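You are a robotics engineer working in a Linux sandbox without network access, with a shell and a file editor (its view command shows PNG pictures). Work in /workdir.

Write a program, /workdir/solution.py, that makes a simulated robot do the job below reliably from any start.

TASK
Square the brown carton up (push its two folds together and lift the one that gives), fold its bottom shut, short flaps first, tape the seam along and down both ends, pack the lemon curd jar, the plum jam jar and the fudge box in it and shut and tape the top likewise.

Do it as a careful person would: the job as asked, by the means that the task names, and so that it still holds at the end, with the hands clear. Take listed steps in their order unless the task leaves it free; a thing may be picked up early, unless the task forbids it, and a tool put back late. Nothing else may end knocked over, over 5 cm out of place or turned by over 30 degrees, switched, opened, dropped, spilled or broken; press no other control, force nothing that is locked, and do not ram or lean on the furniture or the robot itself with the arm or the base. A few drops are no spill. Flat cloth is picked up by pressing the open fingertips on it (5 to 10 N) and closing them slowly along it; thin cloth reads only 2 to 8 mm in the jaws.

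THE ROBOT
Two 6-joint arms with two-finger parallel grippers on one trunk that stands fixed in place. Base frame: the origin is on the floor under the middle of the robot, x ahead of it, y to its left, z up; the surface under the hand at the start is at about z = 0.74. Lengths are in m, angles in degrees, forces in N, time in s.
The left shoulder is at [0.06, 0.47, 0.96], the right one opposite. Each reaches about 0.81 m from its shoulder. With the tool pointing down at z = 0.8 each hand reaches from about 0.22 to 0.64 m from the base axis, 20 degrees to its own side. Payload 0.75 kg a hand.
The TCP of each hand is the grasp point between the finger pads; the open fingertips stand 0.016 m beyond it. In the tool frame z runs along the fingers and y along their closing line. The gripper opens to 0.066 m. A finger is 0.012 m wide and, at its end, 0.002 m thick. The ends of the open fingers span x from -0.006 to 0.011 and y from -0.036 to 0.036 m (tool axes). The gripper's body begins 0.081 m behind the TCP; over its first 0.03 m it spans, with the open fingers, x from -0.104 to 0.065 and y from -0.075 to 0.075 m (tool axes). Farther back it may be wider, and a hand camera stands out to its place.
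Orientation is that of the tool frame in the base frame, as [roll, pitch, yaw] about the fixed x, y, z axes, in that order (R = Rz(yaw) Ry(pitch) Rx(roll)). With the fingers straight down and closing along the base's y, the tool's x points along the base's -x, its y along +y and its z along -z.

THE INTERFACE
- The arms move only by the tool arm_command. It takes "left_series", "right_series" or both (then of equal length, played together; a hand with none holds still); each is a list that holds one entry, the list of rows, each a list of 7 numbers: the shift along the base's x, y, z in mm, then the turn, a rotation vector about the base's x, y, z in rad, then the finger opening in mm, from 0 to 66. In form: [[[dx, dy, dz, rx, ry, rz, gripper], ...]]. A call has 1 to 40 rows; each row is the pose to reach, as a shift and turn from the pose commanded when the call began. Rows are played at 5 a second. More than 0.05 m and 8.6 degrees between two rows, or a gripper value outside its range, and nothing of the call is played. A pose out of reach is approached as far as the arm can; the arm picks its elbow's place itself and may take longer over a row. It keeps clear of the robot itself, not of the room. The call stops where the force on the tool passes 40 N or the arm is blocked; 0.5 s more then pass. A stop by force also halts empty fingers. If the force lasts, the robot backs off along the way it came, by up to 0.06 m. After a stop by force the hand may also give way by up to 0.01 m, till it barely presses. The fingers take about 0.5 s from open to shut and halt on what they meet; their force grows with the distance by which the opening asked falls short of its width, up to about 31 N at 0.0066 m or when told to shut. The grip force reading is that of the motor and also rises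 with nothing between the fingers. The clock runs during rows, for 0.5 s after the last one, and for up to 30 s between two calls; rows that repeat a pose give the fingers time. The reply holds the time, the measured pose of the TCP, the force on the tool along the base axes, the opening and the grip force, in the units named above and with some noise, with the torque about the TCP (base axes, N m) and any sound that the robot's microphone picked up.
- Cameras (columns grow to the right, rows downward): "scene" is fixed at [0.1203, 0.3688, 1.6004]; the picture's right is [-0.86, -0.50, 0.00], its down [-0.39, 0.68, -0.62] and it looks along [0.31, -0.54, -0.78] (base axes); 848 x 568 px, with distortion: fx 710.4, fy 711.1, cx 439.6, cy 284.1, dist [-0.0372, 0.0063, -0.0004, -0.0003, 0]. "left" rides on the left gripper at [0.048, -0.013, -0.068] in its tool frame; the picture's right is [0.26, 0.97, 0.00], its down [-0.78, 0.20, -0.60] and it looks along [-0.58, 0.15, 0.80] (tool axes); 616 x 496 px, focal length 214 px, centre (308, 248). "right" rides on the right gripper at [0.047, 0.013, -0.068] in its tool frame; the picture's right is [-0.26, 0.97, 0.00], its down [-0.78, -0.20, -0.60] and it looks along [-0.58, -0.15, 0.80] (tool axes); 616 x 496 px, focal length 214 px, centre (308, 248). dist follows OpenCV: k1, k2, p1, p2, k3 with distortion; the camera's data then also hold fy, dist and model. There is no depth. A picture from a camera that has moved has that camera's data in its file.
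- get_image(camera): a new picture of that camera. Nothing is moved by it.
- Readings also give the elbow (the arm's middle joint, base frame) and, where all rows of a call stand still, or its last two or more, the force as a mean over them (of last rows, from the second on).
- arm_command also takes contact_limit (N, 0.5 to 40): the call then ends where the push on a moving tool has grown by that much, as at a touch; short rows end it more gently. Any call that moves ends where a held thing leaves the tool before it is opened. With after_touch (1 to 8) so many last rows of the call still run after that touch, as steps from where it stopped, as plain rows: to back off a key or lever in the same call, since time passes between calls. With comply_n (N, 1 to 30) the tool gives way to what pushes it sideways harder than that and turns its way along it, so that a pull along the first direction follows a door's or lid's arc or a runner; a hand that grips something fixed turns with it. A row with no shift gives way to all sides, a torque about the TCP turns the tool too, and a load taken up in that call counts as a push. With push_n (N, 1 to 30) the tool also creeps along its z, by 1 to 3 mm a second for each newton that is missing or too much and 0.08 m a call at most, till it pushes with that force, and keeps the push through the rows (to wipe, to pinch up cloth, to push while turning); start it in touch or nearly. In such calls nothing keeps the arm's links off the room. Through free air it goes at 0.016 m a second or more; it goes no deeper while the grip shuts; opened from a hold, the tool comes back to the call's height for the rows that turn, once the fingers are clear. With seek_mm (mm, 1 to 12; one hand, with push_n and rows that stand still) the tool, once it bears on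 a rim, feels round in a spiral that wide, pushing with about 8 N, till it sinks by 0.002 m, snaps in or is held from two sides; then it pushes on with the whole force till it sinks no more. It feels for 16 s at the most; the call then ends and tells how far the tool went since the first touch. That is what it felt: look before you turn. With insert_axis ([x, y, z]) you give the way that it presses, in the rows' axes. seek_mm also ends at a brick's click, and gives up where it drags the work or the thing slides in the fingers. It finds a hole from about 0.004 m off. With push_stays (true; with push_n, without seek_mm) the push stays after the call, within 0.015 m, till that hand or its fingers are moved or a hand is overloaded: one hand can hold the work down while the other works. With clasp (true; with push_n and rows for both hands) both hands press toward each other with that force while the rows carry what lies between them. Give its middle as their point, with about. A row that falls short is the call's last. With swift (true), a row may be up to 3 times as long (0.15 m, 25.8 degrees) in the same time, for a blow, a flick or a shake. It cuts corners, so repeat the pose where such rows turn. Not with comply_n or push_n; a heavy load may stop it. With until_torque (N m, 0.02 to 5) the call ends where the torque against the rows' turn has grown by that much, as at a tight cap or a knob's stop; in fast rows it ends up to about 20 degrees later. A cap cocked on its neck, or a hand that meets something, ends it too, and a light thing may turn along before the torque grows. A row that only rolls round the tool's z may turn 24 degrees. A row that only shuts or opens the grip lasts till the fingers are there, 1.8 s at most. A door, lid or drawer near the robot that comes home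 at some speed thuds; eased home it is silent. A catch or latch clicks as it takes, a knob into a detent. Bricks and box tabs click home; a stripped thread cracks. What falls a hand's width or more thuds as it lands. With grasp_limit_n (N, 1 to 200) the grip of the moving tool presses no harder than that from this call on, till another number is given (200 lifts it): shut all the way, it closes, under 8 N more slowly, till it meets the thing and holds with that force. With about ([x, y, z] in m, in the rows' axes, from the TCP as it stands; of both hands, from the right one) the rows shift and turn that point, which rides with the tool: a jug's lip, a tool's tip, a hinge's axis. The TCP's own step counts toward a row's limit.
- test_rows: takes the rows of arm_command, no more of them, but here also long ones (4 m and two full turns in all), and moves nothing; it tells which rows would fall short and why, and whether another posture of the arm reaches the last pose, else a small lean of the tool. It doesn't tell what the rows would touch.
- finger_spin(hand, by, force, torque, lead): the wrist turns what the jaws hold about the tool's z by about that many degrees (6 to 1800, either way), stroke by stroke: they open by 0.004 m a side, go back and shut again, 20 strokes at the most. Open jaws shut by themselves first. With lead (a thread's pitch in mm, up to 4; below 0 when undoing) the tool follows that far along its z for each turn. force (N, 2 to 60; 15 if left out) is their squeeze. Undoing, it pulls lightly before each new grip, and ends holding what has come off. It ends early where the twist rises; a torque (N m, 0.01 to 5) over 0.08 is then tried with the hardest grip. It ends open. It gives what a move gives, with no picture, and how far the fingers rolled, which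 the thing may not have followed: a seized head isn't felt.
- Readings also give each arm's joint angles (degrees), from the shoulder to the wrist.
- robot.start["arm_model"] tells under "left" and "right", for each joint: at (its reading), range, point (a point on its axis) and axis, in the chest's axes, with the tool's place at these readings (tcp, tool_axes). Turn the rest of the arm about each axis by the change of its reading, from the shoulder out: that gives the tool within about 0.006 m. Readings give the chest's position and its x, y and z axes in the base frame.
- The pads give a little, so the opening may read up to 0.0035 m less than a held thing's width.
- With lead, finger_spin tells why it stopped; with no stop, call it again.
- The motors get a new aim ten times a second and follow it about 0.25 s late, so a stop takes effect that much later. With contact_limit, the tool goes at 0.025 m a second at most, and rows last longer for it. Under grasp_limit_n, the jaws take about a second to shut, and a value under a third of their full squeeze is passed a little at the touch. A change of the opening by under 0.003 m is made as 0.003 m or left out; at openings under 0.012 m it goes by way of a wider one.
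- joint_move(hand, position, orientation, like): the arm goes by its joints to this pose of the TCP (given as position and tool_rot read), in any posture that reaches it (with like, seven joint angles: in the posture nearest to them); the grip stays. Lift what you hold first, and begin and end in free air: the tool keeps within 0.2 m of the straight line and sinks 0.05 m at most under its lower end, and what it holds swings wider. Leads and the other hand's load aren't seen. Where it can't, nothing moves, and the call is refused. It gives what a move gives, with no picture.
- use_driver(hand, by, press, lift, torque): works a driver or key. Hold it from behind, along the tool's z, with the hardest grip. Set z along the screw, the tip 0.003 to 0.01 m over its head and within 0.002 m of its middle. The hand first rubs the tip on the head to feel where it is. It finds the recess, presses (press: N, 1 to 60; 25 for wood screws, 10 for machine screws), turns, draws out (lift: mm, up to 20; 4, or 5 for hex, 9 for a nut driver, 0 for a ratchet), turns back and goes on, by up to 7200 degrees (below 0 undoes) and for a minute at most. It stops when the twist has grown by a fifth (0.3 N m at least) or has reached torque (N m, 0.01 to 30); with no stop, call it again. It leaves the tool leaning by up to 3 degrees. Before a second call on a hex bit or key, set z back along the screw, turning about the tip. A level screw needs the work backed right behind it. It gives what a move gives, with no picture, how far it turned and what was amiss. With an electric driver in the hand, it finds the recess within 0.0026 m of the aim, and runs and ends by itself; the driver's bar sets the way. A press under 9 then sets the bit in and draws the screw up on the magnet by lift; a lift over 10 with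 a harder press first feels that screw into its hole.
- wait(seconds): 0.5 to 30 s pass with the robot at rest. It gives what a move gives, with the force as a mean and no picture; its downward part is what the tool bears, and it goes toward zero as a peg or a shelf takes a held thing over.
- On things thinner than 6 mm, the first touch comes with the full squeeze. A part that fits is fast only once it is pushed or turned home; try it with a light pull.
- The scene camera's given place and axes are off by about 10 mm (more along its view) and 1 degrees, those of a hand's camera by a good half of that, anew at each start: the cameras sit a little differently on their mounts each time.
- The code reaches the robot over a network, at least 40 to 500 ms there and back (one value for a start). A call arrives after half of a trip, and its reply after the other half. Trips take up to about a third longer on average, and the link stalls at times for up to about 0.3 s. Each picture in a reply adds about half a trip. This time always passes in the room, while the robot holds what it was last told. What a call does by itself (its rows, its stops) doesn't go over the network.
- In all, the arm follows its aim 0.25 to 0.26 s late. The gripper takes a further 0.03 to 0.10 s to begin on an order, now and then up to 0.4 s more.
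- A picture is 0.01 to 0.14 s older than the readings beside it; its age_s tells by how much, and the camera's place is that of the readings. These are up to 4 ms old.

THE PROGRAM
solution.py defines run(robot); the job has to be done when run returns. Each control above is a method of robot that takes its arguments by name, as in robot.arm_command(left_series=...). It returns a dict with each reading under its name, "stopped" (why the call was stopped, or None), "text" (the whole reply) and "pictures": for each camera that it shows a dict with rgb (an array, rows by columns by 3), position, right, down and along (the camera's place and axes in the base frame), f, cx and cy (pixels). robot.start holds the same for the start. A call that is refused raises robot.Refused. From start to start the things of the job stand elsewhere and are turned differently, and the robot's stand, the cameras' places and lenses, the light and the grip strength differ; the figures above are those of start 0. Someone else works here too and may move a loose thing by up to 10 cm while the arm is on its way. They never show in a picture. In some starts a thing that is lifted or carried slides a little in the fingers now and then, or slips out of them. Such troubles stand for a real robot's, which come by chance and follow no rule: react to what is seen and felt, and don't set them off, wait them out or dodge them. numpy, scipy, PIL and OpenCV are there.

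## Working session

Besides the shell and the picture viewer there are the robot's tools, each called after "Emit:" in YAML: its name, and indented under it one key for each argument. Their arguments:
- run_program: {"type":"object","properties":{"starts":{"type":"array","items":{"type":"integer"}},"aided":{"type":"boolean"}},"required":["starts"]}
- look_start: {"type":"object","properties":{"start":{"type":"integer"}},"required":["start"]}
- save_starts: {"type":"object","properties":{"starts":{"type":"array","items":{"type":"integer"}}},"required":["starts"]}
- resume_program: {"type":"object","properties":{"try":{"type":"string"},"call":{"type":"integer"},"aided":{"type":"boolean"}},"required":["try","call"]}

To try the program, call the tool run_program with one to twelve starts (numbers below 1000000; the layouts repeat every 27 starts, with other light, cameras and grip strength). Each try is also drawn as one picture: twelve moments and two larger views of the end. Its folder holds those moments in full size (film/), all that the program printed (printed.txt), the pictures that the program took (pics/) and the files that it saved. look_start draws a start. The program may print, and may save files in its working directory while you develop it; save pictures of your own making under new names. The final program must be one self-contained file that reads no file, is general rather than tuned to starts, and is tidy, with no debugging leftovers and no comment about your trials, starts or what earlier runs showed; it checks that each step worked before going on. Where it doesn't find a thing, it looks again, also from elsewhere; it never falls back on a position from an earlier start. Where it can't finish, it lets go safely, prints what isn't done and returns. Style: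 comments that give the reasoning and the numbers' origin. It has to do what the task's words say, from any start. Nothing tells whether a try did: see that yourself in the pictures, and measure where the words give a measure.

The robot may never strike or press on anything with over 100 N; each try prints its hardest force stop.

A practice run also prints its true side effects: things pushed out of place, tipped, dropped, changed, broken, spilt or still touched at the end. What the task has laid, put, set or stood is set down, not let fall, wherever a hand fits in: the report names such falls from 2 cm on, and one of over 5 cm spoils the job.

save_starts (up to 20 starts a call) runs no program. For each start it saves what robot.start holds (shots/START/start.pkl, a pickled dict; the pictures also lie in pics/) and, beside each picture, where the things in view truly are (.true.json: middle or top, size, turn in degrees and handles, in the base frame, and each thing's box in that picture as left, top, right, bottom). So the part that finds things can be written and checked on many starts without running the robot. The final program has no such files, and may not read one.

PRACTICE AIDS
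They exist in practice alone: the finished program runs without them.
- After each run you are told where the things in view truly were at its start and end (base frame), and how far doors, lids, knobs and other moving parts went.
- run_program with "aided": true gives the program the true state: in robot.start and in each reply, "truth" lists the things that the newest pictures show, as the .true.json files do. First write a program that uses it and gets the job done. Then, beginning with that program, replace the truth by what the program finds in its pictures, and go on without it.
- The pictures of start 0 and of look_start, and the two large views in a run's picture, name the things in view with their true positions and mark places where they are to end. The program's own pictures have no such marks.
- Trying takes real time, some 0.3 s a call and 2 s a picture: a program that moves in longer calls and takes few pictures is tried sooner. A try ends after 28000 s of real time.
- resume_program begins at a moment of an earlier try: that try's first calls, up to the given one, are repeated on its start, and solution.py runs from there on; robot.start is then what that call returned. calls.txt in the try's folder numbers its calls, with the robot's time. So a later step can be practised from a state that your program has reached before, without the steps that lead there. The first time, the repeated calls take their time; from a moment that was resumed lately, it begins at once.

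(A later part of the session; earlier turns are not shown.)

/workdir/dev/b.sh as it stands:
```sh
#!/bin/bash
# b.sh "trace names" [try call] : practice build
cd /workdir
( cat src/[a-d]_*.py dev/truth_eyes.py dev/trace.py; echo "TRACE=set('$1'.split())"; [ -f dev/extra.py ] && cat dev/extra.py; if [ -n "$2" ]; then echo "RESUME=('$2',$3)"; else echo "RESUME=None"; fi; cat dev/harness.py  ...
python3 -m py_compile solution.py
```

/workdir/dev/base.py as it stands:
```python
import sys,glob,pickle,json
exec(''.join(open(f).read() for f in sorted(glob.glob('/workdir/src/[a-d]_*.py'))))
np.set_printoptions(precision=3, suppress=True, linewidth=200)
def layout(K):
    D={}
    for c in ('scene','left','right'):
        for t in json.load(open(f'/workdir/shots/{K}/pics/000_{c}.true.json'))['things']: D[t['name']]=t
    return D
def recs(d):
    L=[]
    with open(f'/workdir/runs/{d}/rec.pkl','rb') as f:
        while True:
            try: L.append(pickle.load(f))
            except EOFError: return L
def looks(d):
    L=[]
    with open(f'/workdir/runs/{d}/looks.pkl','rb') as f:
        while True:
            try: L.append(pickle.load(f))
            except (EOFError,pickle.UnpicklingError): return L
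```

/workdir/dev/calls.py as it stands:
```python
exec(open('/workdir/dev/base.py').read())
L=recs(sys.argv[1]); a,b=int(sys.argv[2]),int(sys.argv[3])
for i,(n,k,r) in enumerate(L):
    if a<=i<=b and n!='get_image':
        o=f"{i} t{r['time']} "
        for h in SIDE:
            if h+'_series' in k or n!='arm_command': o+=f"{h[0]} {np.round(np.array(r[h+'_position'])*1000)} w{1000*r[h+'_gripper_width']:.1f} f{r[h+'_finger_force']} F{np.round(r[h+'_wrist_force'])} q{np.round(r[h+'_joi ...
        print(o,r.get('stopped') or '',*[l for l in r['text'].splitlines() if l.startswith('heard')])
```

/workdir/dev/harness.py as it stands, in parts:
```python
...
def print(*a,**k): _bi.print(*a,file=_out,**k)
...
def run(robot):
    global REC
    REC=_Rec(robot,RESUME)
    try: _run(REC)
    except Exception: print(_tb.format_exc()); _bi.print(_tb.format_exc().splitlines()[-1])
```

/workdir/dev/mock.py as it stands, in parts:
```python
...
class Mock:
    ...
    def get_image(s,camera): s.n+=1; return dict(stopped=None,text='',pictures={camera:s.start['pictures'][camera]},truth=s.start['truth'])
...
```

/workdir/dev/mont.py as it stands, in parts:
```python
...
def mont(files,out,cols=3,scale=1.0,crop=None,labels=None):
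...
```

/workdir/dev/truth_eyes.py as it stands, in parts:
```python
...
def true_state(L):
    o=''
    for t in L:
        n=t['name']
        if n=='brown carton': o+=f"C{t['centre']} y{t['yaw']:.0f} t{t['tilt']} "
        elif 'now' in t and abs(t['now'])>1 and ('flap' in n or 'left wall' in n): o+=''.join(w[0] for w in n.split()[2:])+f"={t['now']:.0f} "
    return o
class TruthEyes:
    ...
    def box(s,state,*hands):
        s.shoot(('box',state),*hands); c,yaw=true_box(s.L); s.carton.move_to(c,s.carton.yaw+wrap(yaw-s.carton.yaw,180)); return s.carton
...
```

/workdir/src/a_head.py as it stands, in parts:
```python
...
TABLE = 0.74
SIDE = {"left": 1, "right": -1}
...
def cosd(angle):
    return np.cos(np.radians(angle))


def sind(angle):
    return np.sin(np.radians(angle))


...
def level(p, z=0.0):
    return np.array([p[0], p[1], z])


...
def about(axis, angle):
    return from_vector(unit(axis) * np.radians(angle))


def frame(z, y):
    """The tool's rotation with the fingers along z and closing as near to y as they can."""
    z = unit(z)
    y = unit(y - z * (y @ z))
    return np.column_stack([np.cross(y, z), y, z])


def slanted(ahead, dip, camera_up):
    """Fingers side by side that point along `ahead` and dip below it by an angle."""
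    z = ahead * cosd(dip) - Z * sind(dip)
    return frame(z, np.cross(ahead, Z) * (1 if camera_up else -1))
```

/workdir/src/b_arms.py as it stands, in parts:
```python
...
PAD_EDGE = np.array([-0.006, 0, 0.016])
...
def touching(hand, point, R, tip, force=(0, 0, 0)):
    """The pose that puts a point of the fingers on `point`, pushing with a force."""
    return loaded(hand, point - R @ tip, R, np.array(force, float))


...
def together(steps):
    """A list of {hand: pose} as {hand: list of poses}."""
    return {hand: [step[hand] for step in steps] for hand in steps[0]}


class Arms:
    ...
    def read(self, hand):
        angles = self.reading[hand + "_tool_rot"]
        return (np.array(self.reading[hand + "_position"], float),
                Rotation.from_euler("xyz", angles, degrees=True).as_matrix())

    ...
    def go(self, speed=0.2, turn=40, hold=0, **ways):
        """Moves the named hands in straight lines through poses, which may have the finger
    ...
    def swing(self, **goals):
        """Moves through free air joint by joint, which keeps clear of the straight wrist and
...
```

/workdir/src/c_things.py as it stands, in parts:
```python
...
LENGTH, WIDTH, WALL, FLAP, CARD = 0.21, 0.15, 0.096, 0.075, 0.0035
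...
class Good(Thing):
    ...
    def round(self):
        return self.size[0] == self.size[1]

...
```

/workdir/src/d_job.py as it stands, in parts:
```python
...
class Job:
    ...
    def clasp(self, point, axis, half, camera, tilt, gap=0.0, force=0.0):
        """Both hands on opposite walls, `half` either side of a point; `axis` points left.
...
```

```bash
cd /workdir && cat > dev/tt.py <<'EOF'
exec(open('/workdir/dev/base.py').read())
L=recs(sys.argv[1]); a,b=int(sys.argv[2]),int(sys.argv[3]); key=sys.argv[4] if len(sys.argv)>4 else 'carton'
for i,(n,k,r) in enumerate(L):
    if a<=i<=b:
        print(i,n,k.get('camera',''),[(h,r.get(h+'_position'),r.get(h+'_tool_rot')) for h in SIDE] if n!='get_image' else '')
        for t in r.get('truth',[]):
            if key in t['name'] and 'flap' not in t['name']: print('    ',t['name'],t.get('centre',t.get('top')),t.get('yaw'),t.get('tilt'),t.get('now'))
EOF
python3 dev/tt.py 061_start11 148 152 "brown carton"; ls runs/061_start11/film runs/061_start11/pics | head -60
```

```text
148 arm_command  [('left', [0.3676, 0.0905, 0.8387], [-178.3, 54.9, 96.0]), ('right', [0.3866, -0.1653, 0.8428], [89.1, -0.7, -165.0])]
     brown carton [0.407, -0.027, 0.742] -85.0 0 None
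     brown carton left wall [0.397, 0.076, 0.819] None None 87.4
     brown carton right wall [0.417, -0.137, 0.819] None None 87.4
     brown carton back wall [0.408, -0.034, 0.895] None None 92.6
149 arm_command  [('left', [0.3683, 0.0894, 0.8393], [-178.2, 55.2, 96.2]), ('right', [0.3871, -0.1636, 0.8432], [89.0, -0.9, -165.1])]
     brown carton [0.411, -0.034, 0.742] -86.0 0 None
     brown carton left wall [0.405, 0.073, 0.819] None None 90.5
     brown carton right wall [0.418, -0.14, 0.819] None None 90.5
     brown carton back wall [0.411, -0.033, 0.895] None None 89.5
150 arm_command  [('left', [0.3656, 0.0888, 0.8686], [-176.2, 54.7, 97.6]), ('right', [0.3876, -0.1623, 0.8743], [89.0, -1.1, -164.8])]
     brown carton [0.412, -0.034, 0.757] -86.0 8 None
     brown carton right wall [0.419, -0.138, 0.849] None None 82.2
     brown carton left wall [0.405, 0.073, 0.819] None None 82.2
     brown carton back wall [0.412, -0.032, 0.911] None None 97.8
151 get_image scene 
     brown carton [0.412, -0.034, 0.757] -86.0 8 None
     brown carton right wall [0.419, -0.138, 0.849] None None 82.2
     brown carton left wall [0.405, 0.073, 0.819] None None 82.2
     brown carton back wall [0.412, -0.032, 0.911] None None 97.8
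152 arm_command  [('left', [0.416, 0.0311, 0.9118], [-178.4, 56.1, 88.9]), ('right', [0.4181, -0.1927, 0.9169], [-9.2, -85.6, -79.9])]
     brown carton [0.418, -0.008, 0.742] -87.0 0 None
     brown carton back wall [0.42, -0.047, 0.89] None None 105.4
     brown carton left wall [0.414, 0.079, 0.817] None None 74.6
     brown carton right wall [0.425, -0.134, 0.816] None None 74.6
runs/061_start11/film:
00_154s.png
01_162s.png
02_180s.png
03_194s.png
04_194s.png
05_207s.png
06_218s.png
07_237s.png
08_237s.png
09_241s.png
10_260s.png
11_262s.png

runs/061_start11/pics:
171_scene.json
171_scene.png
174_left.json
174_left.png
175_right.json
175_right.png
176_scene.json
176_scene.png
180_scene.json
180_scene.png
187_left.json
187_left.png
188_right.json
188_right.png
189_scene.json
189_scene.png
199_left.json
199_left.png
200_right.json
200_right.png
201_scene.json
201_scene.png
203_right.json
203_right.png
204_scene.json
204_scene.png
212_left.json
212_left.png
213_right.json
213_right.png
214_scene.json
214_scene.png
```

```bash
cd /workdir && cat > dev/extra.py <<'EOF'
def _exp(self):
    arms=self.arms
    def take(box): return level(box.centre, TABLE + (WIDTH + CARD) / 2 + 0.02) - 0.025 * box.n, -box.u, -box.n
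    half=LENGTH/2+CARD
    def cl(point,axis,camera,dip,op,gap=0.,force=0.):
        P=self.clasp(point,axis,half,camera,10,gap,force)
        P['left']=(*touching("left", point + (half + gap) * axis, slanted(-axis, dip, False), PAD_EDGE, -force * axis),op)
        P['right']=(*P['right'],66); return P
    point,axis,camera=take(self.eyes.carton)
    arms.swing(**cl(level(point,1.0),axis,camera,35,0,0.07))
    arms.go(0.15,**cl(point,axis,camera,35,0,0.04))
    for dip,op,F in ((35,0,10),(35,8,6),(20,0,6),(10,0,6),(20,8,6),(20,0,10)):
        point,axis,camera=take(self.eyes.box('lying'))
        arms.go(0.08,**together([cl(point,axis,camera,dip,op,g) for g in (0.02,0)]))
        arms.go(0.05,**cl(point,axis,camera,dip,op,force=F))
        arms.go(0.05,**cl(point+0.03*Z,axis,camera,dip,op,force=F))
        L=arms.reading['truth']; print('EXP',dip,op,F,[(t['name'][13:],t['centre'][2]) for t in L if t['name'].endswith('t wall')],true_state(L),[np.round((arms.read(h)[0]-arms.command[h][0])*1000) for h in SIDE],[arms.reading[h+'_wrist_force'] for h in SIDE])
        arms.go(0.05,**cl(point,axis,camera,dip,op,force=F))
        arms.go(0.08,**cl(point,axis,camera,dip,op,0.02))
    raise SystemExit
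Job.stand_bottom_up=_exp
EOF
sed -i 's/    except Exception: print(_tb/    except SystemExit: pass\n    except Exception: print(_tb/' dev/harness.py; bash dev/b.sh "" 060_start11 142
```

```text
(no output)
```

Emit:
resume_program:
  try: "060_start11"
  call: 142
  aided: true

```text
start 11: the program ran to its end; ended at 241 s after 38 calls; force stops 0; side effects: none; picture: runs/062_start11/film.png
truly, at the start (base frame, m): brown carton middle [0.494, -0.057, 0.742], turned -88.0 degrees; lemon curd jar middle [0.336, 0.157, 0.772], turned 67.0 degrees; brown carton inside top [0.452, -0.058, 0.818], turned -88.0 degrees; plum jam jar middle [0.69, 0.217, 0.772], turned 40.0 degrees; fudge box middle [0.558, 0.223, 0.757], turned 90.0 degrees; brown carton left bottom flap middle [0.411, -0.029, 0.748], turned to 0.0 degrees (shut 90.0, open 0.0); brown carton front bottom flap middle [0.408, -0.06, 0.742], turned to 0.0 degrees (shut 90.0, open 0.0); brown carton back bottom flap middle [0.413, -0.209, 0.751], turned to 0.0 degrees (shut 90.0, open 0.0); brown carton left wall middle [0.493, -0.027, 0.748], turned to 2.0 degrees (shut 90.0, open 0.0); brown carton right bottom flap middle [0.418, -0.239, 0.744], turned to -0.0 degrees (shut 90.0, open 0.0); brown carton back wall middle [0.499, -0.207, 0.751], turned to 178.0 degrees (shut 90.0, open 0.0); brown carton left top flap middle [0.576, -0.024, 0.748], turned to 0.0 degrees (shut 90.0, open 0.0); brown carton right wall middle [0.5, -0.237, 0.744], turned to 2.0 degrees (shut 90.0, open 0.0); brown carton front top flap middle [0.581, -0.054, 0.742], turned to 0.0 degrees (shut 90.0, open 0.0); brown carton back top flap middle [0.586, -0.204, 0.751], turned to 0.0 degrees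 (shut 90.0, open 0.0)
truly, at the end (base frame, m): brown carton middle [0.425, -0.069, 0.742], turned -105.0 degrees; plum jam jar middle [0.363, -0.685, 0.772], turned -74.0 degrees; fudge box middle [0.47, -0.683, 0.757], turned -58.0 degrees; brown carton right wall middle [0.396, -0.178, 0.818], turned to 85.4 degrees (shut 90.0, open 0.0); brown carton right bottom flap middle [0.317, -0.157, 0.818], turned to 0.0 degrees (shut 90.0, open 0.0); brown carton left wall middle [0.451, 0.029, 0.819], turned to 85.4 degrees (shut 90.0, open 0.0); brown carton left bottom flap middle [0.372, 0.05, 0.819], turned to 0.0 degrees (shut 90.0, open 0.0); brown carton right top flap middle [0.476, -0.199, 0.818], turned to -0.0 degrees (shut 90.0, open 0.0); brown carton left top flap middle [0.531, 0.007, 0.819], turned to 0.0 degrees (shut 90.0, open 0.0); brown carton back wall middle [0.422, -0.08, 0.895], turned to 94.6 degrees (shut 90.0, open 0.0); brown carton back bottom flap middle [0.339, -0.058, 0.895], turned to 0.0 degrees (shut 90.0, open 0.0); brown carton back top flap middle [0.506, -0.103, 0.895], turned to 0.0 degrees (shut 90.0, open 0.0); brown carton front top flap middle [0.509, -0.091, 0.742], turned to 0.4 degrees (shut 90.0, open 0.0); red tape gun middle [0.549, -0.487, 0.769], turned -13.0 degrees; carton leaflet middle [0.812, -0.106, 0.873], turned -85.0 degrees
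truly, parts that move: brown carton left bottom flap turns from 90 (shut) to 0 (open) degrees: 0 at the start, 0 to 0 on the way, 0 at the end; brown carton front bottom flap turns from 90 (shut) to 0 (open) degrees: 0 at the start, 0 to 0.3 on the way, 0.3 at the end; brown carton back bottom flap turns from 90 (shut) to 0 (open) degrees: 0 at the start, 0 to 0 on the way, 0 at the end; brown carton left wall turns from 90 (shut) to 0 (open) degrees: 2 at the start, 2 to 90.6 on the way, 85.4 at the end; brown carton right bottom flap turns from 90 (shut) to 0 (open) degrees: -0 at the start, -0 to -0 on the way, 0 at the end; brown carton back wall turns from 90 (shut) to 0 (open) degrees: 178 at the start, 89.4 to 178 on the way, 94.6 at the end; brown carton left top flap turns from 90 (shut) to 0 (open) degrees: 0 at the start, 0 to 0 on the way, 0 at the end; brown carton right wall turns from 90 (shut) to 0 (open) degrees: 2 at the start, 2 to 90.6 on the way, 85.4 at the end
```

```bash
cd /workdir && sed -n '/live from here/,$p' runs/062_start11/out.txt | cut -c1-260 | head -90
```

```text
======== live from here
[142] t=193.9 look ('box', 'lying') C[0.407, -0.029, 0.742] y-85 t0 lw=85 
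[145] t=202.7 look ('box', 'lying') C[0.407, -0.029, 0.742] y-85 t0 lw=85 
EXP 35 0 10 [('right wall', 0.84), ('left wall', 0.819)] C[0.413, -0.034, 0.752] y-87 t6 lw=85  [array([  9.,  18., -17.]), array([ 12., -18.,  -5.])] [[0.3, 8.9, -5.5], [6.7, -8.8, -5.8]]
[151] t=209.2 look ('box', 'lying') C[0.412, -0.036, 0.742] y-89 t0 lw=86 
EXP 35 8 6 [('right wall', 0.847), ('left wall', 0.819)] C[0.416, -0.041, 0.756] y-91 t8 lw=83  [array([  5.,  13., -16.]), array([ 3., -9., -5.])] [[0.4, 4.2, -5.5], [5.6, -2.8, -7.1]]
[157] t=215.3 look ('box', 'lying') C[0.415, -0.04, 0.742] y-92 t0 lw=85 
EXP 20 0 6 [('right wall', 0.846), ('left wall', 0.819)] C[0.422, -0.048, 0.756] y-95 t8 lw=83  [array([ 10.,  12., -11.]), array([ 4., -9., -4.])] [[6.1, 2.2, -5.6], [4.8, -5.0, -7.2]]
[163] t=221.6 look ('box', 'lying') C[0.42, -0.047, 0.742] y-97 t0 lw=85 
EXP 10 0 6 [('left wall', 0.838), ('right wall', 0.846)] C[0.423, -0.051, 0.765] y-98 t2 lw=88  [array([ 13.,  15., -13.]), array([ 2., -8., -5.])] [[6.9, 3.0, -7.4], [4.1, -5.2, -6.4]]
[169] t=227.8 look ('box', 'lying') C[0.419, -0.051, 0.742] y-98 t0 lw=85 
EXP 20 8 6 [('right wall', 0.844), ('left wall', 0.819)] C[0.424, -0.058, 0.754] y-100 t7 lw=83  [array([ 13.,  14., -13.]), array([ 3., -8., -3.])] [[7.7, 0.4, -5.7], [3.9, -4.7, -6.3]]
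[175] t=234.0 look ('box', 'lying') C[0.422, -0.059, 0.742] y-101 t0 lw=85 
EXP 20 0 10 [('right wall', 0.847), ('left wall', 0.819)] C[0.43, -0.067, 0.756] y-104 t8 lw=82  [array([ 25.,  24., -16.]), array([  6., -11.,  -2.])] [[8.7, 5.5, -5.0], [1.4, -7.5, -6.5]]
```

```bash
cd /workdir && cat > dev/lk.py <<'EOF'
# lk.py RUN out cols scale n1[:cam] ... : montage of looks by call number
exec(open('/workdir/dev/base.py').read())
sys.path.insert(0,'/workdir/dev'); from mont import mont
L=recs(sys.argv[1]); ims=[];lab=[]
for a in sys.argv[5:]:
    for i in (range(int(a.split('-')[0]),int(a.split('-')[1])+1) if '-' in a else [int(a)]):
        n,k,r=L[i]
        for c,p in r.get('pictures',{}).items():
            ims.append(cv2.imdecode(p['rgb'],1)[:,:,::-1].copy()); lab.append(f'{i} {c}')
mont(ims,sys.argv[2],int(sys.argv[3]),float(sys.argv[4]),labels=lab)
EOF
python3 dev/lk.py 061_start11 /tmp/a.png 2 0.9 145-147 151; python3 dev/calls.py 062_start11 143 182 | cut -c1-200
```

```text
143 t200.9 l [ 363.  158. 1004.] w0.0 f24.4 F[-2.  0.  1.] q[ 27   0   0 118  66  50 -98] r [ 397. -232. 1006.] w65.8 f0.0 F[2. 0. 2.] q[  7  24   0 110  84  96 -43]  
144 t202.7 l [364. 128. 841.] w0.0 f24.6 F[-4.  3.  3.] q[  31   25    0  122   97   43 -138] r [ 390. -204.  843.] w65.8 f0.1 F[-5. -1.  3.] q[ 11  49   0 107  86  93 -64]  
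146 t204.3 l [367.  90. 839.] w0.0 f24.1 F[-4.  4.  3.] q[  36   28    0  117   99   40 -134] r [ 387. -166.  843.] w66.0 f0.2 F[-6. -3.  4.] q[ 16  49   0 105  92  90 -64]  
147 t205.7 l [370.  89. 840.] w0.0 f24.2 F[-2. 12.  2.] q[  36   28    0  116  100   39 -135] r [ 387. -164.  843.] w66.0 f1.1 F[ -3. -11.   4.] q[ 17  49   0 105  92  90 -64]  
148 t206.8 l [366.  89. 859.] w0.0 f25.1 F[ 0.  9. -6.] q[  36   25    0  116   94   39 -127] r [ 388. -162.  865.] w66.0 f0.5 F[ 7. -9. -6.] q[ 17  46   0 106  92  90 -61]  
149 t208.0 l [370.  90. 842.] w0.0 f24.2 F[-6. 14.  4.] q[  36   28    0  116   98   39 -134] r [ 386. -163.  843.] w66.0 f0.2 F[ -6. -13.   7.] q[ 17  49   0 106  92  90 -64]  
150 t209.2 l [368. 107. 833.] w0.0 f24.2 F[ 5. -3. -4.] q[  34   28    0  119   98   40 -136] r [ 393. -182.  842.] w65.8 f0.0 F[ 3.  0. -0.] q[ 14  49   0 105  90  91 -64]  
152 t210.8 l [382.  86. 840.] w7.9 f0.1 F[-5.  6.  3.] q[  34   30    0  111   90   43 -129] r [ 380. -171.  835.] w65.8 f0.0 F[ 0. -2. -5.] q[ 16  49   0 110  95  89 -67]  
153 t211.8 l [383.  86. 840.] w7.9 f0.2 F[-3.  9.  3.] q[  34   30    0  111   90   43 -129] r [ 379. -168.  836.] w66.0 f0.6 F[-2. -6. -3.] q[ 16  49   0 110  96  89 -67]  
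154 t213.0 l [380.  85. 857.] w7.9 f0.2 F[ 0.  4. -6.] q[  35   28    0  111   86   43 -123] r [ 382. -166.  865.] w66.0 f0.0 F[ 6. -3. -7.] q[ 17  44   0 112  96  88 -64]  
155 t214.1 l [383.  85. 841.] w7.9 f0.0 F[-2.  9.  3.] q[  34   30    0  110   90   43 -129] r [ 381. -168.  843.] w65.8 f0.1 F[-5. -9.  4.] q[ 16  47   0 111  96  88 -67]  
156 t215.3 l [383. 103. 833.] w7.9 f0.1 F[ 5. -4. -4.] q[  32   30    0  113   90   44 -132] r [ 386. -187.  843.] w65.8 f0.0 F[2. 1. 1.] q[ 14  48   0 111  93  90 -68]  
158 t216.9 l [391.  83. 835.] w0.0 f26.5 F[-5.  4.  4.] q[  30   39    0  109  103   59 -146] r [ 376. -174.  837.] w65.8 f0.2 F[-3. -2. -2.] q[ 16  48   0 114  98  88 -70]  
159 t218.0 l [392.  82. 836.] w0.0 f25.8 F[-4.  9.  3.] q[  30   39    0  109  103   59 -145] r [ 377. -171.  837.] w65.8 f0.1 F[-5. -8. -0.] q[ 16  48   0 114  98  88 -70]  
160 t219.2 l [393.  81. 857.] w0.0 f25.9 F[ 6.  2. -6.] q[  30   36    0  109  100   58 -141] r [ 379. -170.  865.] w66.0 f0.5 F[ 5. -5. -7.] q[ 16  43   0 115  98  88 -67]  
161 t220.4 l [392.  82. 837.] w0.0 f25.7 F[-4. 10.  4.] q[  30   39    0  109  102   59 -145] r [ 378. -171.  842.] w65.8 f0.1 F[-6. -7.  4.] q[ 16  46   0 114  98  88 -69]  
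162 t221.6 l [394. 100. 833.] w0.0 f25.6 F[ 3. -2. -1.] q[  28   39    0  110  101   60 -146] r [ 381. -189.  841.] w65.8 f0.0 F[ 3.  1. -1.] q[ 13  47   0 114  96  89 -70]  
164 t223.1 l [406.  78. 832.] w0.0 f25.8 F[-5.  5.  4.] q[  28   47    0  100  102   71 -147] r [ 373. -177.  837.] w65.8 f0.1 F[-3. -2. -2.] q[ 16  46   0 118 103  87 -74]  
165 t224.1 l [408.  77. 832.] w0.0 f26.1 F[-3.  9.  3.] q[  28   47    0  100  102   71 -147] r [ 372. -174.  837.] w66.0 f0.4 F[-3. -7. -2.] q[ 17  46   0 118 103  87 -74]  
166 t225.3 l [410.  78. 851.] w0.0 f25.5 F[ 7.  3. -7.] q[  28   45    0  101  102   70 -144] r [ 375. -174.  865.] w66.0 f0.8 F[ 4. -5. -6.] q[ 17  41   0 120 103  86 -70]  
167 t226.5 l [408.  77. 832.] w0.0 f25.8 F[-3. 11.  4.] q[  28   47    0  100  102   71 -147] r [ 372. -174.  842.] w66.0 f0.6 F[-6. -9.  4.] q[ 17  45   0 119 103  87 -73]  
168 t227.8 l [411.  95. 828.] w0.0 f26.0 F[ 3. -2. -2.] q[  26   47    0  101  100   72 -148] r [ 375. -193.  841.] w65.8 f0.1 F[ 3.  1. -2.] q[ 13  45   0 119 100  88 -74]  
170 t229.4 l [405.  75. 825.] w7.9 f0.0 F[-1.  2. -2.] q[  29   44    0   99   93   62 -139] r [ 368. -180.  840.] w65.8 f0.1 F[-4. -3.  1.] q[ 16  45   0 121 104  87 -75]  
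171 t230.4 l [406.  73. 827.] w7.9 f0.1 F[-0.  9. -0.] q[  29   44    0   99   93   62 -138] r [ 368. -178.  840.] w66.0 f0.5 F[-4. -8.  2.] q[ 16  45   0 121 104  87 -75]  
172 t231.6 l [410.  72. 854.] w7.9 f0.1 F[ 8.  0. -6.] q[  29   40    0   99   92   62 -135] r [ 372. -177.  866.] w66.0 f0.7 F[ 4. -5. -6.] q[ 16  40   0 122 104  86 -71]  
173 t232.7 l [408.  72. 836.] w7.9 f0.0 F[-5.  9.  4.] q[  29   43    0   99   93   62 -138] r [ 369. -178.  842.] w65.8 f0.0 F[-6. -7.  5.] q[ 16  45   0 121 104  87 -75]  
174 t234.0 l [414.  92. 832.] w7.9 f0.1 F[ 4. -1. -1.] q[  27   43    0  100   92   64 -139] r [ 371. -196.  841.] w65.8 f0.1 F[ 3.  2. -0.] q[ 13  45   0 122 101  88 -76]  
176 t235.4 l [417.  66. 834.] w0.0 f25.8 F[-6.  3.  3.] q[  29   46    0   93   89   64 -134] r [ 364. -185.  839.] w66.0 f0.1 F[-3. -2. -1.] q[ 16  45   0 124 107  87 -78]  
177 t236.8 l [417.  64. 835.] w0.0 f26.3 F[-1. 12.  3.] q[  29   46    0   93   89   64 -135] r [ 364. -183.  839.] w66.0 f0.2 F[ -3. -10.  -2.] q[ 16  45   0 124 107  87 -78]  
178 t238.0 l [419.  64. 853.] w0.0 f25.7 F[ 9.  6. -5.] q[  29   43    0   93   88   64 -131] r [ 368. -182.  868.] w66.0 f0.3 F[ 1. -8. -6.] q[ 16  39   0 125 107  86 -74]  
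179 t239.2 l [418.  64. 836.] w0.0 f25.4 F[-3. 12.  4.] q[  29   46    0   93   90   64 -134] r [ 364. -182.  843.] w65.8 f0.0 F[ -7. -11.   5.] q[ 16  44   0 124 107  87 -78]  
180 t240.6 l [423.  83. 831.] w0.0 f25.5 F[ 4. -2. -2.] q[  27   46    0   94   88   65 -136] r [ 366. -202.  842.] w65.8 f0.0 F[ 3.  2. -1.] q[ 13  44   0 125 104  88 -79]  
```

View /tmp/a.png

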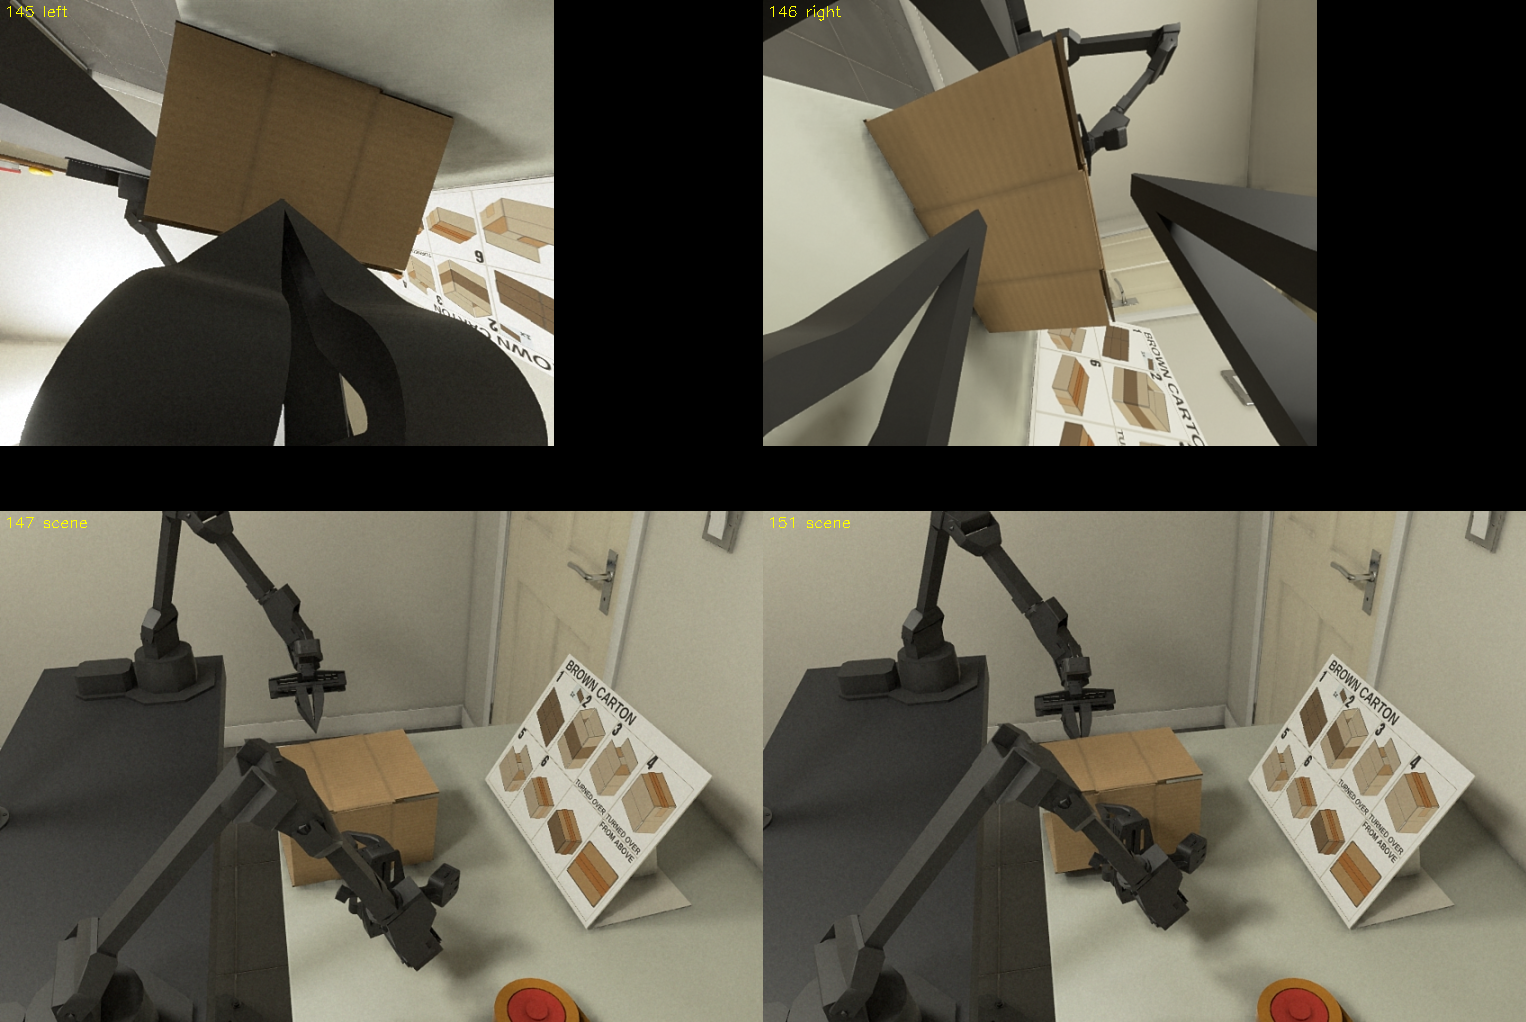

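```bash
cd /workdir && cat > dev/extra.py <<'EOF'
def _exp(self):
    arms=self.arms
    def take(box): return level(box.centre, TABLE + (WIDTH + CARD) / 2 + 0.02) - 0.025 * box.n, -box.u, -box.n
    half=LENGTH/2+CARD
    def LR(axis,kind,dip):
        if kind=='down': return slanted(-axis,dip,False),PAD_EDGE
        if kind=='up': return slanted(-axis,dip,True),np.array([0.011,0,0.016])
        z=-axis*cosd(dip)-Z*sind(dip); R=frame(z,-Z)
        if kind!='side': R=R@about(Y,kind)
        return R,PAD_EDGE
    def cl(point,axis,camera,kind,dip,op,gap=0.,force=0.,rt=10):
        P=self.clasp(point,axis,half,camera,rt,gap,force); R,tip=LR(axis,kind,dip)
        P['left']=(*touching("left", point + (half + gap) * axis, R, tip, -force * axis),op)
        P['right']=(*P['right'],66); return P
    point,axis,camera=take(self.eyes.carton)
    arms.swing(**cl(level(point,1.0),axis,camera,'down',15,0,0.07))
    arms.go(0.15,**cl(point,axis,camera,'down',15,0,0.04))
    for kind,dip,op,rt in (('down',15,0,10),('down',5,0,10),('down',10,0,20),('down',10,0,30),('down',10,0,0),('down',10,0,-10),('down',50,0,10),('down',30,50,10),('side',30,0,10),(10,30,0,10),(-10,30,0,10),('up',10,0,10),('up',30,0,10)):
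        F=7
        point,axis,camera=take(self.eyes.box('lying'))
        arms.swing(**cl(point,axis,camera,kind,dip,op,0.04,rt=rt))
        arms.go(0.08,**cl(point,axis,camera,kind,dip,op,0,rt=rt))
        arms.go(0.05,**cl(point,axis,camera,kind,dip,op,force=F,rt=rt))
        arms.go(0.05,**cl(point+0.03*Z,axis,camera,kind,dip,op,force=F,rt=rt))
        L=arms.reading['truth']; print('EXP',kind,dip,op,rt,sorted([(t['name'][13:],t['centre'][2]) for t in L if t['name'].endswith('t wall')]),true_state(L),[np.round((arms.read(h)[0]-arms.command[h][0])*1000) for h in SIDE],[arms.reading[h+'_wrist_force'] for h in SIDE])
        arms.go(0.05,**cl(point,axis,camera,kind,dip,op,force=F,rt=rt))
        arms.go(0.08,**cl(point,axis,camera,kind,dip,op,0.04,rt=rt))
    raise SystemExit
Job.stand_bottom_up=_exp
EOF
bash dev/b.sh "" 060_start11 142
```

```text
(no output)
```

Emit:
resume_program:
  try: "060_start11"
  call: 142
  aided: true

```text
start 11: the program ran to its end; ended at 306 s after 93 calls; force stops 0; side effects: none; picture: runs/063_start11/film.png
truly, at the start (base frame, m): brown carton middle [0.494, -0.057, 0.742], turned -88.0 degrees; lemon curd jar middle [0.336, 0.157, 0.772], turned 67.0 degrees; brown carton inside top [0.452, -0.058, 0.818], turned -88.0 degrees; plum jam jar middle [0.69, 0.217, 0.772], turned 40.0 degrees; fudge box middle [0.558, 0.223, 0.757], turned 90.0 degrees; brown carton left bottom flap middle [0.411, -0.029, 0.748], turned to 0.0 degrees (shut 90.0, open 0.0); brown carton front bottom flap middle [0.408, -0.06, 0.742], turned to 0.0 degrees (shut 90.0, open 0.0); brown carton back bottom flap middle [0.413, -0.209, 0.751], turned to 0.0 degrees (shut 90.0, open 0.0); brown carton left wall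 middle [0.493, -0.027, 0.748], turned to 2.0 degrees (shut 90.0, open 0.0); brown carton right bottom flap middle [0.418, -0.239, 0.744], turned to -0.0 degrees (shut 90.0, open 0.0); brown carton back wall middle [0.499, -0.207, 0.751], turned to 178.0 degrees (shut 90.0, open 0.0); brown carton left top flap middle [0.576, -0.024, 0.748], turned to 0.0 degrees (shut 90.0, open 0.0); brown carton right wall middle [0.5, -0.237, 0.744], turned to 2.0 degrees (shut 90.0, open 0.0); brown carton front top flap middle [0.581, -0.054, 0.742], turned to 0.0 degrees (shut 90.0, open 0.0); brown carton back top flap middle [0.586, -0.204, 0.751], turned to 0.0 degrees (shut 90.0, open 0.0)
truly, at the end (base frame, m): brown carton middle [0.412, -0.109, 0.742], turned -108.0 degrees; plum jam jar middle [0.363, -0.685, 0.772], turned -74.0 degrees; fudge box middle [0.47, -0.683, 0.757], turned -58.0 degrees; brown carton right wall middle [0.377, -0.217, 0.818], turned to 85.2 degrees (shut 90.0, open 0.0); brown carton right bottom flap middle [0.299, -0.191, 0.818], turned to 1.4 degrees (shut 90.0, open 0.0); brown carton left bottom flap middle [0.363, 0.011, 0.819], turned to 1.3 degrees (shut 90.0, open 0.0); brown carton left wall middle [0.442, -0.013, 0.819], turned to 85.2 degrees (shut 90.0, open 0.0); brown carton right top flap middle [0.456, -0.242, 0.818], turned to -0.0 degrees (shut 90.0, open 0.0); brown carton left top flap middle [0.521, -0.038, 0.819], turned to 0.0 degrees (shut 90.0, open 0.0); brown carton back wall middle [0.408, -0.121, 0.895], turned to 94.8 degrees (shut 90.0, open 0.0); brown carton back bottom flap middle [0.326, -0.095, 0.895], turned to 0.0 degrees (shut 90.0, open 0.0); brown carton front bottom flap middle [0.329, -0.083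, 0.742], turned to 0.2 degrees (shut 90.0, open 0.0); brown carton back top flap middle [0.49, -0.147, 0.895], turned to 0.0 degrees (shut 90.0, open 0.0); brown carton front top flap middle [0.494, -0.135, 0.742], turned to 0.6 degrees (shut 90.0, open 0.0); red tape gun middle [0.549, -0.487, 0.769], turned -13.0 degrees; carton leaflet middle [0.812, -0.106, 0.873], turned -85.0 degrees
truly, parts that move: brown carton left bottom flap turns from 90 (shut) to 0 (open) degrees: 0 at the start, 0 to 6.5 on the way, 1.3 at the end; brown carton front bottom flap turns from 90 (shut) to 0 (open) degrees: 0 at the start, 0 to 0.2 on the way, 0.2 at the end; brown carton back bottom flap turns from 90 (shut) to 0 (open) degrees: 0 at the start, 0 to 0 on the way, 0 at the end; brown carton left wall turns from 90 (shut) to 0 (open) degrees: 2 at the start, 2 to 92.9 on the way, 85.2 at the end; brown carton right bottom flap turns from 90 (shut) to 0 (open) degrees: -0 at the start, -0 to 5.4 on the way, 1.4 at the end; brown carton back wall turns from 90 (shut) to 0 (open) degrees: 178 at the start, 87.1 to 178 on the way, 94.8 at the end; brown carton left top flap turns from 90 (shut) to 0 (open) degrees: 0 at the start, 0 to 0 on the way, 0 at the end; brown carton right wall turns from 90 (shut) to 0 (open) degrees: 2 at the start, 2 to 92.9 on the way, 85.2 at the end
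```

```bash
cd /workdir && sed -n '/live from here/,$p' runs/063_start11/out.txt | grep -v look | cut -c1-260 | head -40
```

```text
======== live from here
EXP down 15 0 10 [('left wall', 0.839), ('right wall', 0.838)] C[0.41, -0.034, 0.762] y-86 t1 lw=91  [array([ 11.,  12., -11.]), array([  8., -14.,  -6.])] [[3.9, 5.6, -8.7], [6.0, -7.0, -6.9]]
EXP down 5 0 10 [('left wall', 0.838), ('right wall', 0.839)] C[0.41, -0.039, 0.761] y-87 t1 lw=90  [array([ 12.,  13., -12.]), array([  6., -14.,  -6.])] [[4.6, 6.0, -8.0], [5.6, -8.0, -7.2]]
EXP down 10 0 20 [('left wall', 0.838), ('right wall', 0.837)] C[0.408, -0.045, 0.761] y-87 t1 lw=92  [array([ 10.,  13., -11.]), array([  5., -12.,  -7.])] [[4.6, 4.6, -8.3], [7.3, -6.4, -6.9]]
EXP down 10 0 30 [('left wall', 0.839), ('right wall', 0.835)] C[0.406, -0.053, 0.76] y-87 t1 lw=93  [array([  9.,  11., -11.]), array([  4., -13.,  -9.])] [[4.8, 3.2, -7.8], [6.9, -3.5, -6.0]]
EXP down 10 0 0 [('left wall', 0.838), ('right wall', 0.847)] C[0.412, -0.054, 0.765] y-88 t3 lw=87  [array([ 14.,  14., -13.]), array([  8., -14.,  -3.])] [[6.1, 6.1, -9.4], [4.1, -7.4, -6.9]]
EXP down 10 0 -10 [('left wall', 0.838), ('right wall', 0.845)] C[0.412, -0.053, 0.765] y-90 t2 lw=88 rbf=5  [array([ 16.,  16., -12.]), array([  9., -14.,  -3.])] [[5.3, 5.9, -8.4], [3.4, -8.5, -7.3]]
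EXP down 50 0 10 [('left wall', 0.819), ('right wall', 0.841)] C[0.408, -0.056, 0.753] y-92 t6 rbf=1 lw=84  [array([  8.,  15., -17.]), array([  5., -10.,  -2.])] [[0.5, 4.9, -4.4], [4.9, -4.4, -7.3]]
EXP down 30 50 10 [('left wall', 0.819), ('right wall', 0.844)] C[0.418, -0.067, 0.754] y-98 t7 rbf=1 lbf=5 lw=83  [array([ 11.,  15., -16.]), array([ 4., -9., -4.])] [[2.5, 2.9, -6.2], [3.6, -4.7, -7.2]]
EXP side 30 0 10 [('left wall', 0.819), ('right wall', 0.847)] C[0.417, -0.074, 0.756] y-99 t8 rbf=1 lw=82 lbf=1  [array([ 14.,  19., -18.]), array([ 4., -9., -2.])] [[1.6, 5.8, -5.3], [3.2, -5.7, -6.5]]
EXP 10 30 0 10 [('left wall', 0.819), ('right wall', 0.844)] C[0.42, -0.083, 0.755] y-103 t7 rbf=1 lbf=1 lw=83  [array([ 15.,  19., -19.]), array([ 3., -7., -1.])] [[3.5, 6.5, -4.7], [1.9, -4.3, -6.9]]
EXP -10 30 0 10 [('left wall', 0.819), ('right wall', 0.845)] C[0.419, -0.09, 0.755] y-103 t7 rbf=1 lw=83 lbf=1  [array([ 19.,  22., -19.]), array([ 4., -8., -1.])] [[3.6, 6.3, -5.8], [1.9, -6.2, -6.7]]
EXP up 10 0 10 [('left wall', 0.834), ('right wall', 0.842)] C[0.413, -0.095, 0.761] y-104 t2 lw=88 rbf=1 lbf=1  [array([ 21.,  20., -17.]), array([ 1., -6., -2.])] [[10.4, 3.5, -7.6], [0.6, -7.7, -6.8]]
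EXP up 30 0 10 [('left wall', 0.819), ('right wall', 0.844)] C[0.415, -0.107, 0.754] y-107 t7 rbf=1 lbf=1 lw=83  [array([ 17.,  19., -19.]), array([ 2., -6., -0.])] [[4.7, 3.2, -4.6], [1.0, -5.5, -6.3]]
```

```bash
cd /workdir && python3 - <<'EOF'
s=open('dev/extra.py').read()
a=s.index("    for kind,dip,op,rt in")
s=s[:a]+'''    def rep(tag):
        L=arms.reading['truth']; print('EXP',REC.n,tag,sorted([(t['name'][13:],t['centre'][2]) for t in L if t['name'].endswith('t wall')]),true_state(L),[np.round(arms.read(h)[0]*1000) for h in SIDE],[np.round((arms.read(h)[0]-arms.command[h][0])*1000) for h in SIDE],[arms.reading[h+'_wrist_force'] for h in SIDE],arms.reading['left_moment'])
    for kind,dip,op,rt in (('down',35,0,10),):
        F=8
        point,axis,camera=take(self.eyes.box('lying'))
        arms.swing(**cl(point,axis,camera,kind,dip,op,0.04,rt=rt))
        arms.go(0.08,**cl(point,axis,camera,kind,dip,op,0,rt=rt)); rep('touch'); REC.get_image(camera='left')
        arms.go(0.05,**cl(point,axis,camera,kind,dip,op,force=F,rt=rt)); rep('squeeze'); REC.get_image(camera='left')
        for h in (0.01,0.02,0.03,0.045):
            arms.go(0.05,left=cl(point+h*Z,axis,camera,kind,dip,op,force=F,rt=rt)['left']); rep(h); REC.get_image(camera='left')
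        for h in (0.01,0.02,0.03,0.045):
            arms.go(0.05,right=cl(point+h*Z,axis,camera,kind,dip,op,force=F,rt=rt)['right']); rep(h)
        REC.get_image(camera='left')
    raise SystemExit
Job.stand_bottom_up=_exp
'''
open('dev/extra.py','w').write(s)
EOF
bash dev/b.sh "" 060_start11 142
```

```text
(no output)
```

Emit:
resume_program:
  try: "060_start11"
  call: 142
  aided: true

```text
start 11: the program ran to its end; ended at 215 s after 21 calls; force stops 0; side effects: gift carton right is still touched; gift carton left is still touched; picture: runs/064_start11/film.png
truly, at the start (base frame, m): brown carton middle [0.494, -0.057, 0.742], turned -88.0 degrees; lemon curd jar middle [0.336, 0.157, 0.772], turned 67.0 degrees; brown carton inside top [0.452, -0.058, 0.818], turned -88.0 degrees; plum jam jar middle [0.69, 0.217, 0.772], turned 40.0 degrees; fudge box middle [0.558, 0.223, 0.757], turned 90.0 degrees; brown carton left bottom flap middle [0.411, -0.029, 0.748], turned to 0.0 degrees (shut 90.0, open 0.0); brown carton front bottom flap middle [0.408, -0.06, 0.742], turned to 0.0 degrees (shut 90.0, open 0.0); brown carton back bottom flap middle [0.413, -0.209, 0.751], turned to 0.0 degrees (shut 90.0, open 0.0); brown carton left wall middle [0.493, -0.027, 0.748], turned to 2.0 degrees (shut 90.0, open 0.0); brown carton right bottom flap middle [0.418, -0.239, 0.744], turned to -0.0 degrees (shut 90.0, open 0.0); brown carton back wall middle [0.499, -0.207, 0.751], turned to 178.0 degrees (shut 90.0, open 0.0); brown carton left top flap middle [0.576, -0.024, 0.748], turned to 0.0 degrees (shut 90.0, open 0.0); brown carton right wall middle [0.5, -0.237, 0.744], turned to 2.0 degrees (shut 90.0, open 0.0);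 brown carton front top flap middle [0.581, -0.054, 0.742], turned to 0.0 degrees (shut 90.0, open 0.0); brown carton back top flap middle [0.586, -0.204, 0.751], turned to 0.0 degrees (shut 90.0, open 0.0)
truly, at the end (base frame, m): brown carton middle [0.412, -0.032, 0.76], turned -86.0 degrees; brown carton right bottom flap middle [0.336, -0.142, 0.855], turned to 0.0 degrees (shut 90.0, open 0.0); brown carton right wall middle [0.418, -0.137, 0.855], turned to 80.0 degrees (shut 90.0, open 0.0); brown carton left wall middle [0.405, 0.073, 0.819], turned to 80.0 degrees (shut 90.0, open 0.0); brown carton left bottom flap middle [0.323, 0.068, 0.819], turned to 0.0 degrees (shut 90.0, open 0.0); brown carton right top flap middle [0.501, -0.132, 0.855], turned to -0.0 degrees (shut 90.0, open 0.0); brown carton back wall middle [0.412, -0.031, 0.914], turned to 100.0 degrees (shut 90.0, open 0.0); brown carton left top flap middle [0.487, 0.079, 0.819], turned to 0.0 degrees (shut 90.0, open 0.0); brown carton back bottom flap middle [0.325, -0.037, 0.914], turned to 0.0 degrees (shut 90.0, open 0.0); brown carton front bottom flap middle [0.325, -0.038, 0.76], turned to 0.1 degrees (shut 90.0, open 0.0); brown carton back top flap middle [0.498, -0.026, 0.914], turned to 0.0 degrees (shut 90.0, open 0.0); red tape gun middle [0.549, -0.487, 0.769], turned -13.0 degrees; carton leaflet middle [0.812, -0.106, 0.873], turned -85.0 degrees
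truly, parts that move: brown carton left bottom flap turns from 90 (shut) to 0 (open) degrees: 0 at the start, 0 to 0 on the way, 0 at the end; brown carton front bottom flap turns from 90 (shut) to 0 (open) degrees: 0 at the start, 0 to 0.1 on the way, 0.1 at the end; brown carton back bottom flap turns from 90 (shut) to 0 (open) degrees: 0 at the start, 0 to 0 on the way, 0 at the end; brown carton left wall turns from 90 (shut) to 0 (open) degrees: 2 at the start, 2 to 90.1 on the way, 80 at the end; brown carton right bottom flap turns from 90 (shut) to 0 (open) degrees: -0 at the start, -0 to -0 on the way, 0 at the end; brown carton back wall turns from 90 (shut) to 0 (open) degrees: 178 at the start, 89.9 to 178 on the way, 100 at the end; brown carton left top flap turns from 90 (shut) to 0 (open) degrees: 0 at the start, 0 to 0 on the way, 0 at the end; brown carton right wall turns from 90 (shut) to 0 (open) degrees: 2 at the start, 2 to 90.1 on the way, 80 at the end
```

```bash
cd /workdir && sed -n '/live from here/,$p' runs/064_start11/out.txt | grep -v look | cut -c1-300 | head -40;  python3 dev/lk.py 064_start11 /tmp/a.png 3 0.8 147-163
```

```text
======== live from here
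EXP 147 touch [('left wall', 0.819), ('right wall', 0.819)] C[0.407, -0.027, 0.742] y-85 t0 lw=87  [array([367.,  91., 839.]), array([ 387., -166.,  843.])] [array([-4.,  4.,  0.]), array([-4., -3.,  4.])] [[-4.7, 5.2, 3.2], [-5.3, -3.5, 3.8]] [-0.08, 0.05, -0.15]
EXP 149 squeeze [('left wall', 0.819), ('right wall', 0.819)] C[0.41, -0.033, 0.742] y-86 t0 lw=90  [array([368.,  89., 839.]), array([ 387., -164.,  843.])] [array([ 8., 15., -6.]), array([  8., -16.,   4.])] [[-4.6, 11.2, 1.0], [-4.4, -9.6, 4.8]] [0.23, -0.05, 0.12]
EXP 151 0.01 [('left wall', 0.819), ('right wall', 0.819)] C[0.411, -0.033, 0.742] y-86 t0 lw=90  [array([366.,  89., 839.]), array([ 387., -164.,  843.])] [array([  6.,  15., -16.]), array([  8., -16.,   4.])] [[0.1, 6.9, -6.3], [-3.5, -10.1, 5.0]] [-0.01, 0.01, 0.07]
EXP 153 0.02 [('left wall', 0.819), ('right wall', 0.819)] C[0.411, -0.033, 0.742] y-86 t0 lw=90  [array([365.,  89., 850.]), array([ 388., -164.,  843.])] [array([  5.,  15., -15.]), array([  8., -16.,   4.])] [[0.8, 7.7, -6.4], [-3.3, -10.4, 4.9]] [-0.1, 0.12, -0.04]
EXP 155 0.03 [('left wall', 0.819), ('right wall', 0.819)] C[0.411, -0.033, 0.742] y-86 t0 lw=90  [array([365.,  89., 859.]), array([ 388., -164.,  843.])] [array([  6.,  15., -16.]), array([  8., -16.,   4.])] [[-0.7, 7.4, -5.5], [-2.6, -9.3, 4.9]] [-0.11, 0.14, -0.07]
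EXP 157 0.045 [('left wall', 0.819), ('right wall', 0.819)] C[0.411, -0.033, 0.742] y-86 t0 lw=90  [array([366.,  89., 873.]), array([ 388., -164.,  843.])] [array([  6.,  14., -16.]), array([  8., -15.,   4.])] [[-0.9, 8.5, -5.4], [-1.6, -9.7, 4.1]] [-0.08, 0.16, -0.03]
EXP 159 0.01 [('left wall', 0.819), ('right wall', 0.819)] C[0.412, -0.033, 0.742] y-86 t0 lw=90  [array([366.,  89., 874.]), array([ 388., -164.,  844.])] [array([  7.,  15., -15.]), array([  8., -15.,  -6.])] [[1.9, 9.0, -5.2], [6.0, -7.7, -7.9]] [-0.08, 0.14, -0.03]
EXP 160 0.02 [('left wall', 0.819), ('right wall', 0.83)] C[0.412, -0.033, 0.747] y-86 t3 lw=87  [array([366.,  89., 874.]), array([ 388., -164.,  855.])] [array([  7.,  15., -15.]), array([  9., -15.,  -5.])] [[1.5, 6.2, -4.9], [7.3, -6.6, -6.7]] [-0.02, 0.04, -0.01]
EXP 161 0.03 [('left wall', 0.819), ('right wall', 0.839)] C[0.412, -0.033, 0.752] y-86 t6 lw=84  [array([366.,  89., 874.]), array([ 389., -163.,  864.])] [array([  7.,  14., -15.]), array([  9., -15.,  -5.])] [[1.3, 6.6, -4.9], [6.7, -7.1, -5.8]] [0.01, 0.06, 0.0]
EXP 162 0.045 [('left wall', 0.819), ('right wall', 0.855)] C[0.412, -0.032, 0.76] y-86 t10 lw=80  [array([366.,  89., 875.]), array([ 387., -161.,  880.])] [array([  7.,  14., -14.]), array([  8., -13.,  -4.])] [[1.1, 5.3, -4.8], [7.4, -5.5, -5.1]] [0.01, 0.04, -0.05]
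```

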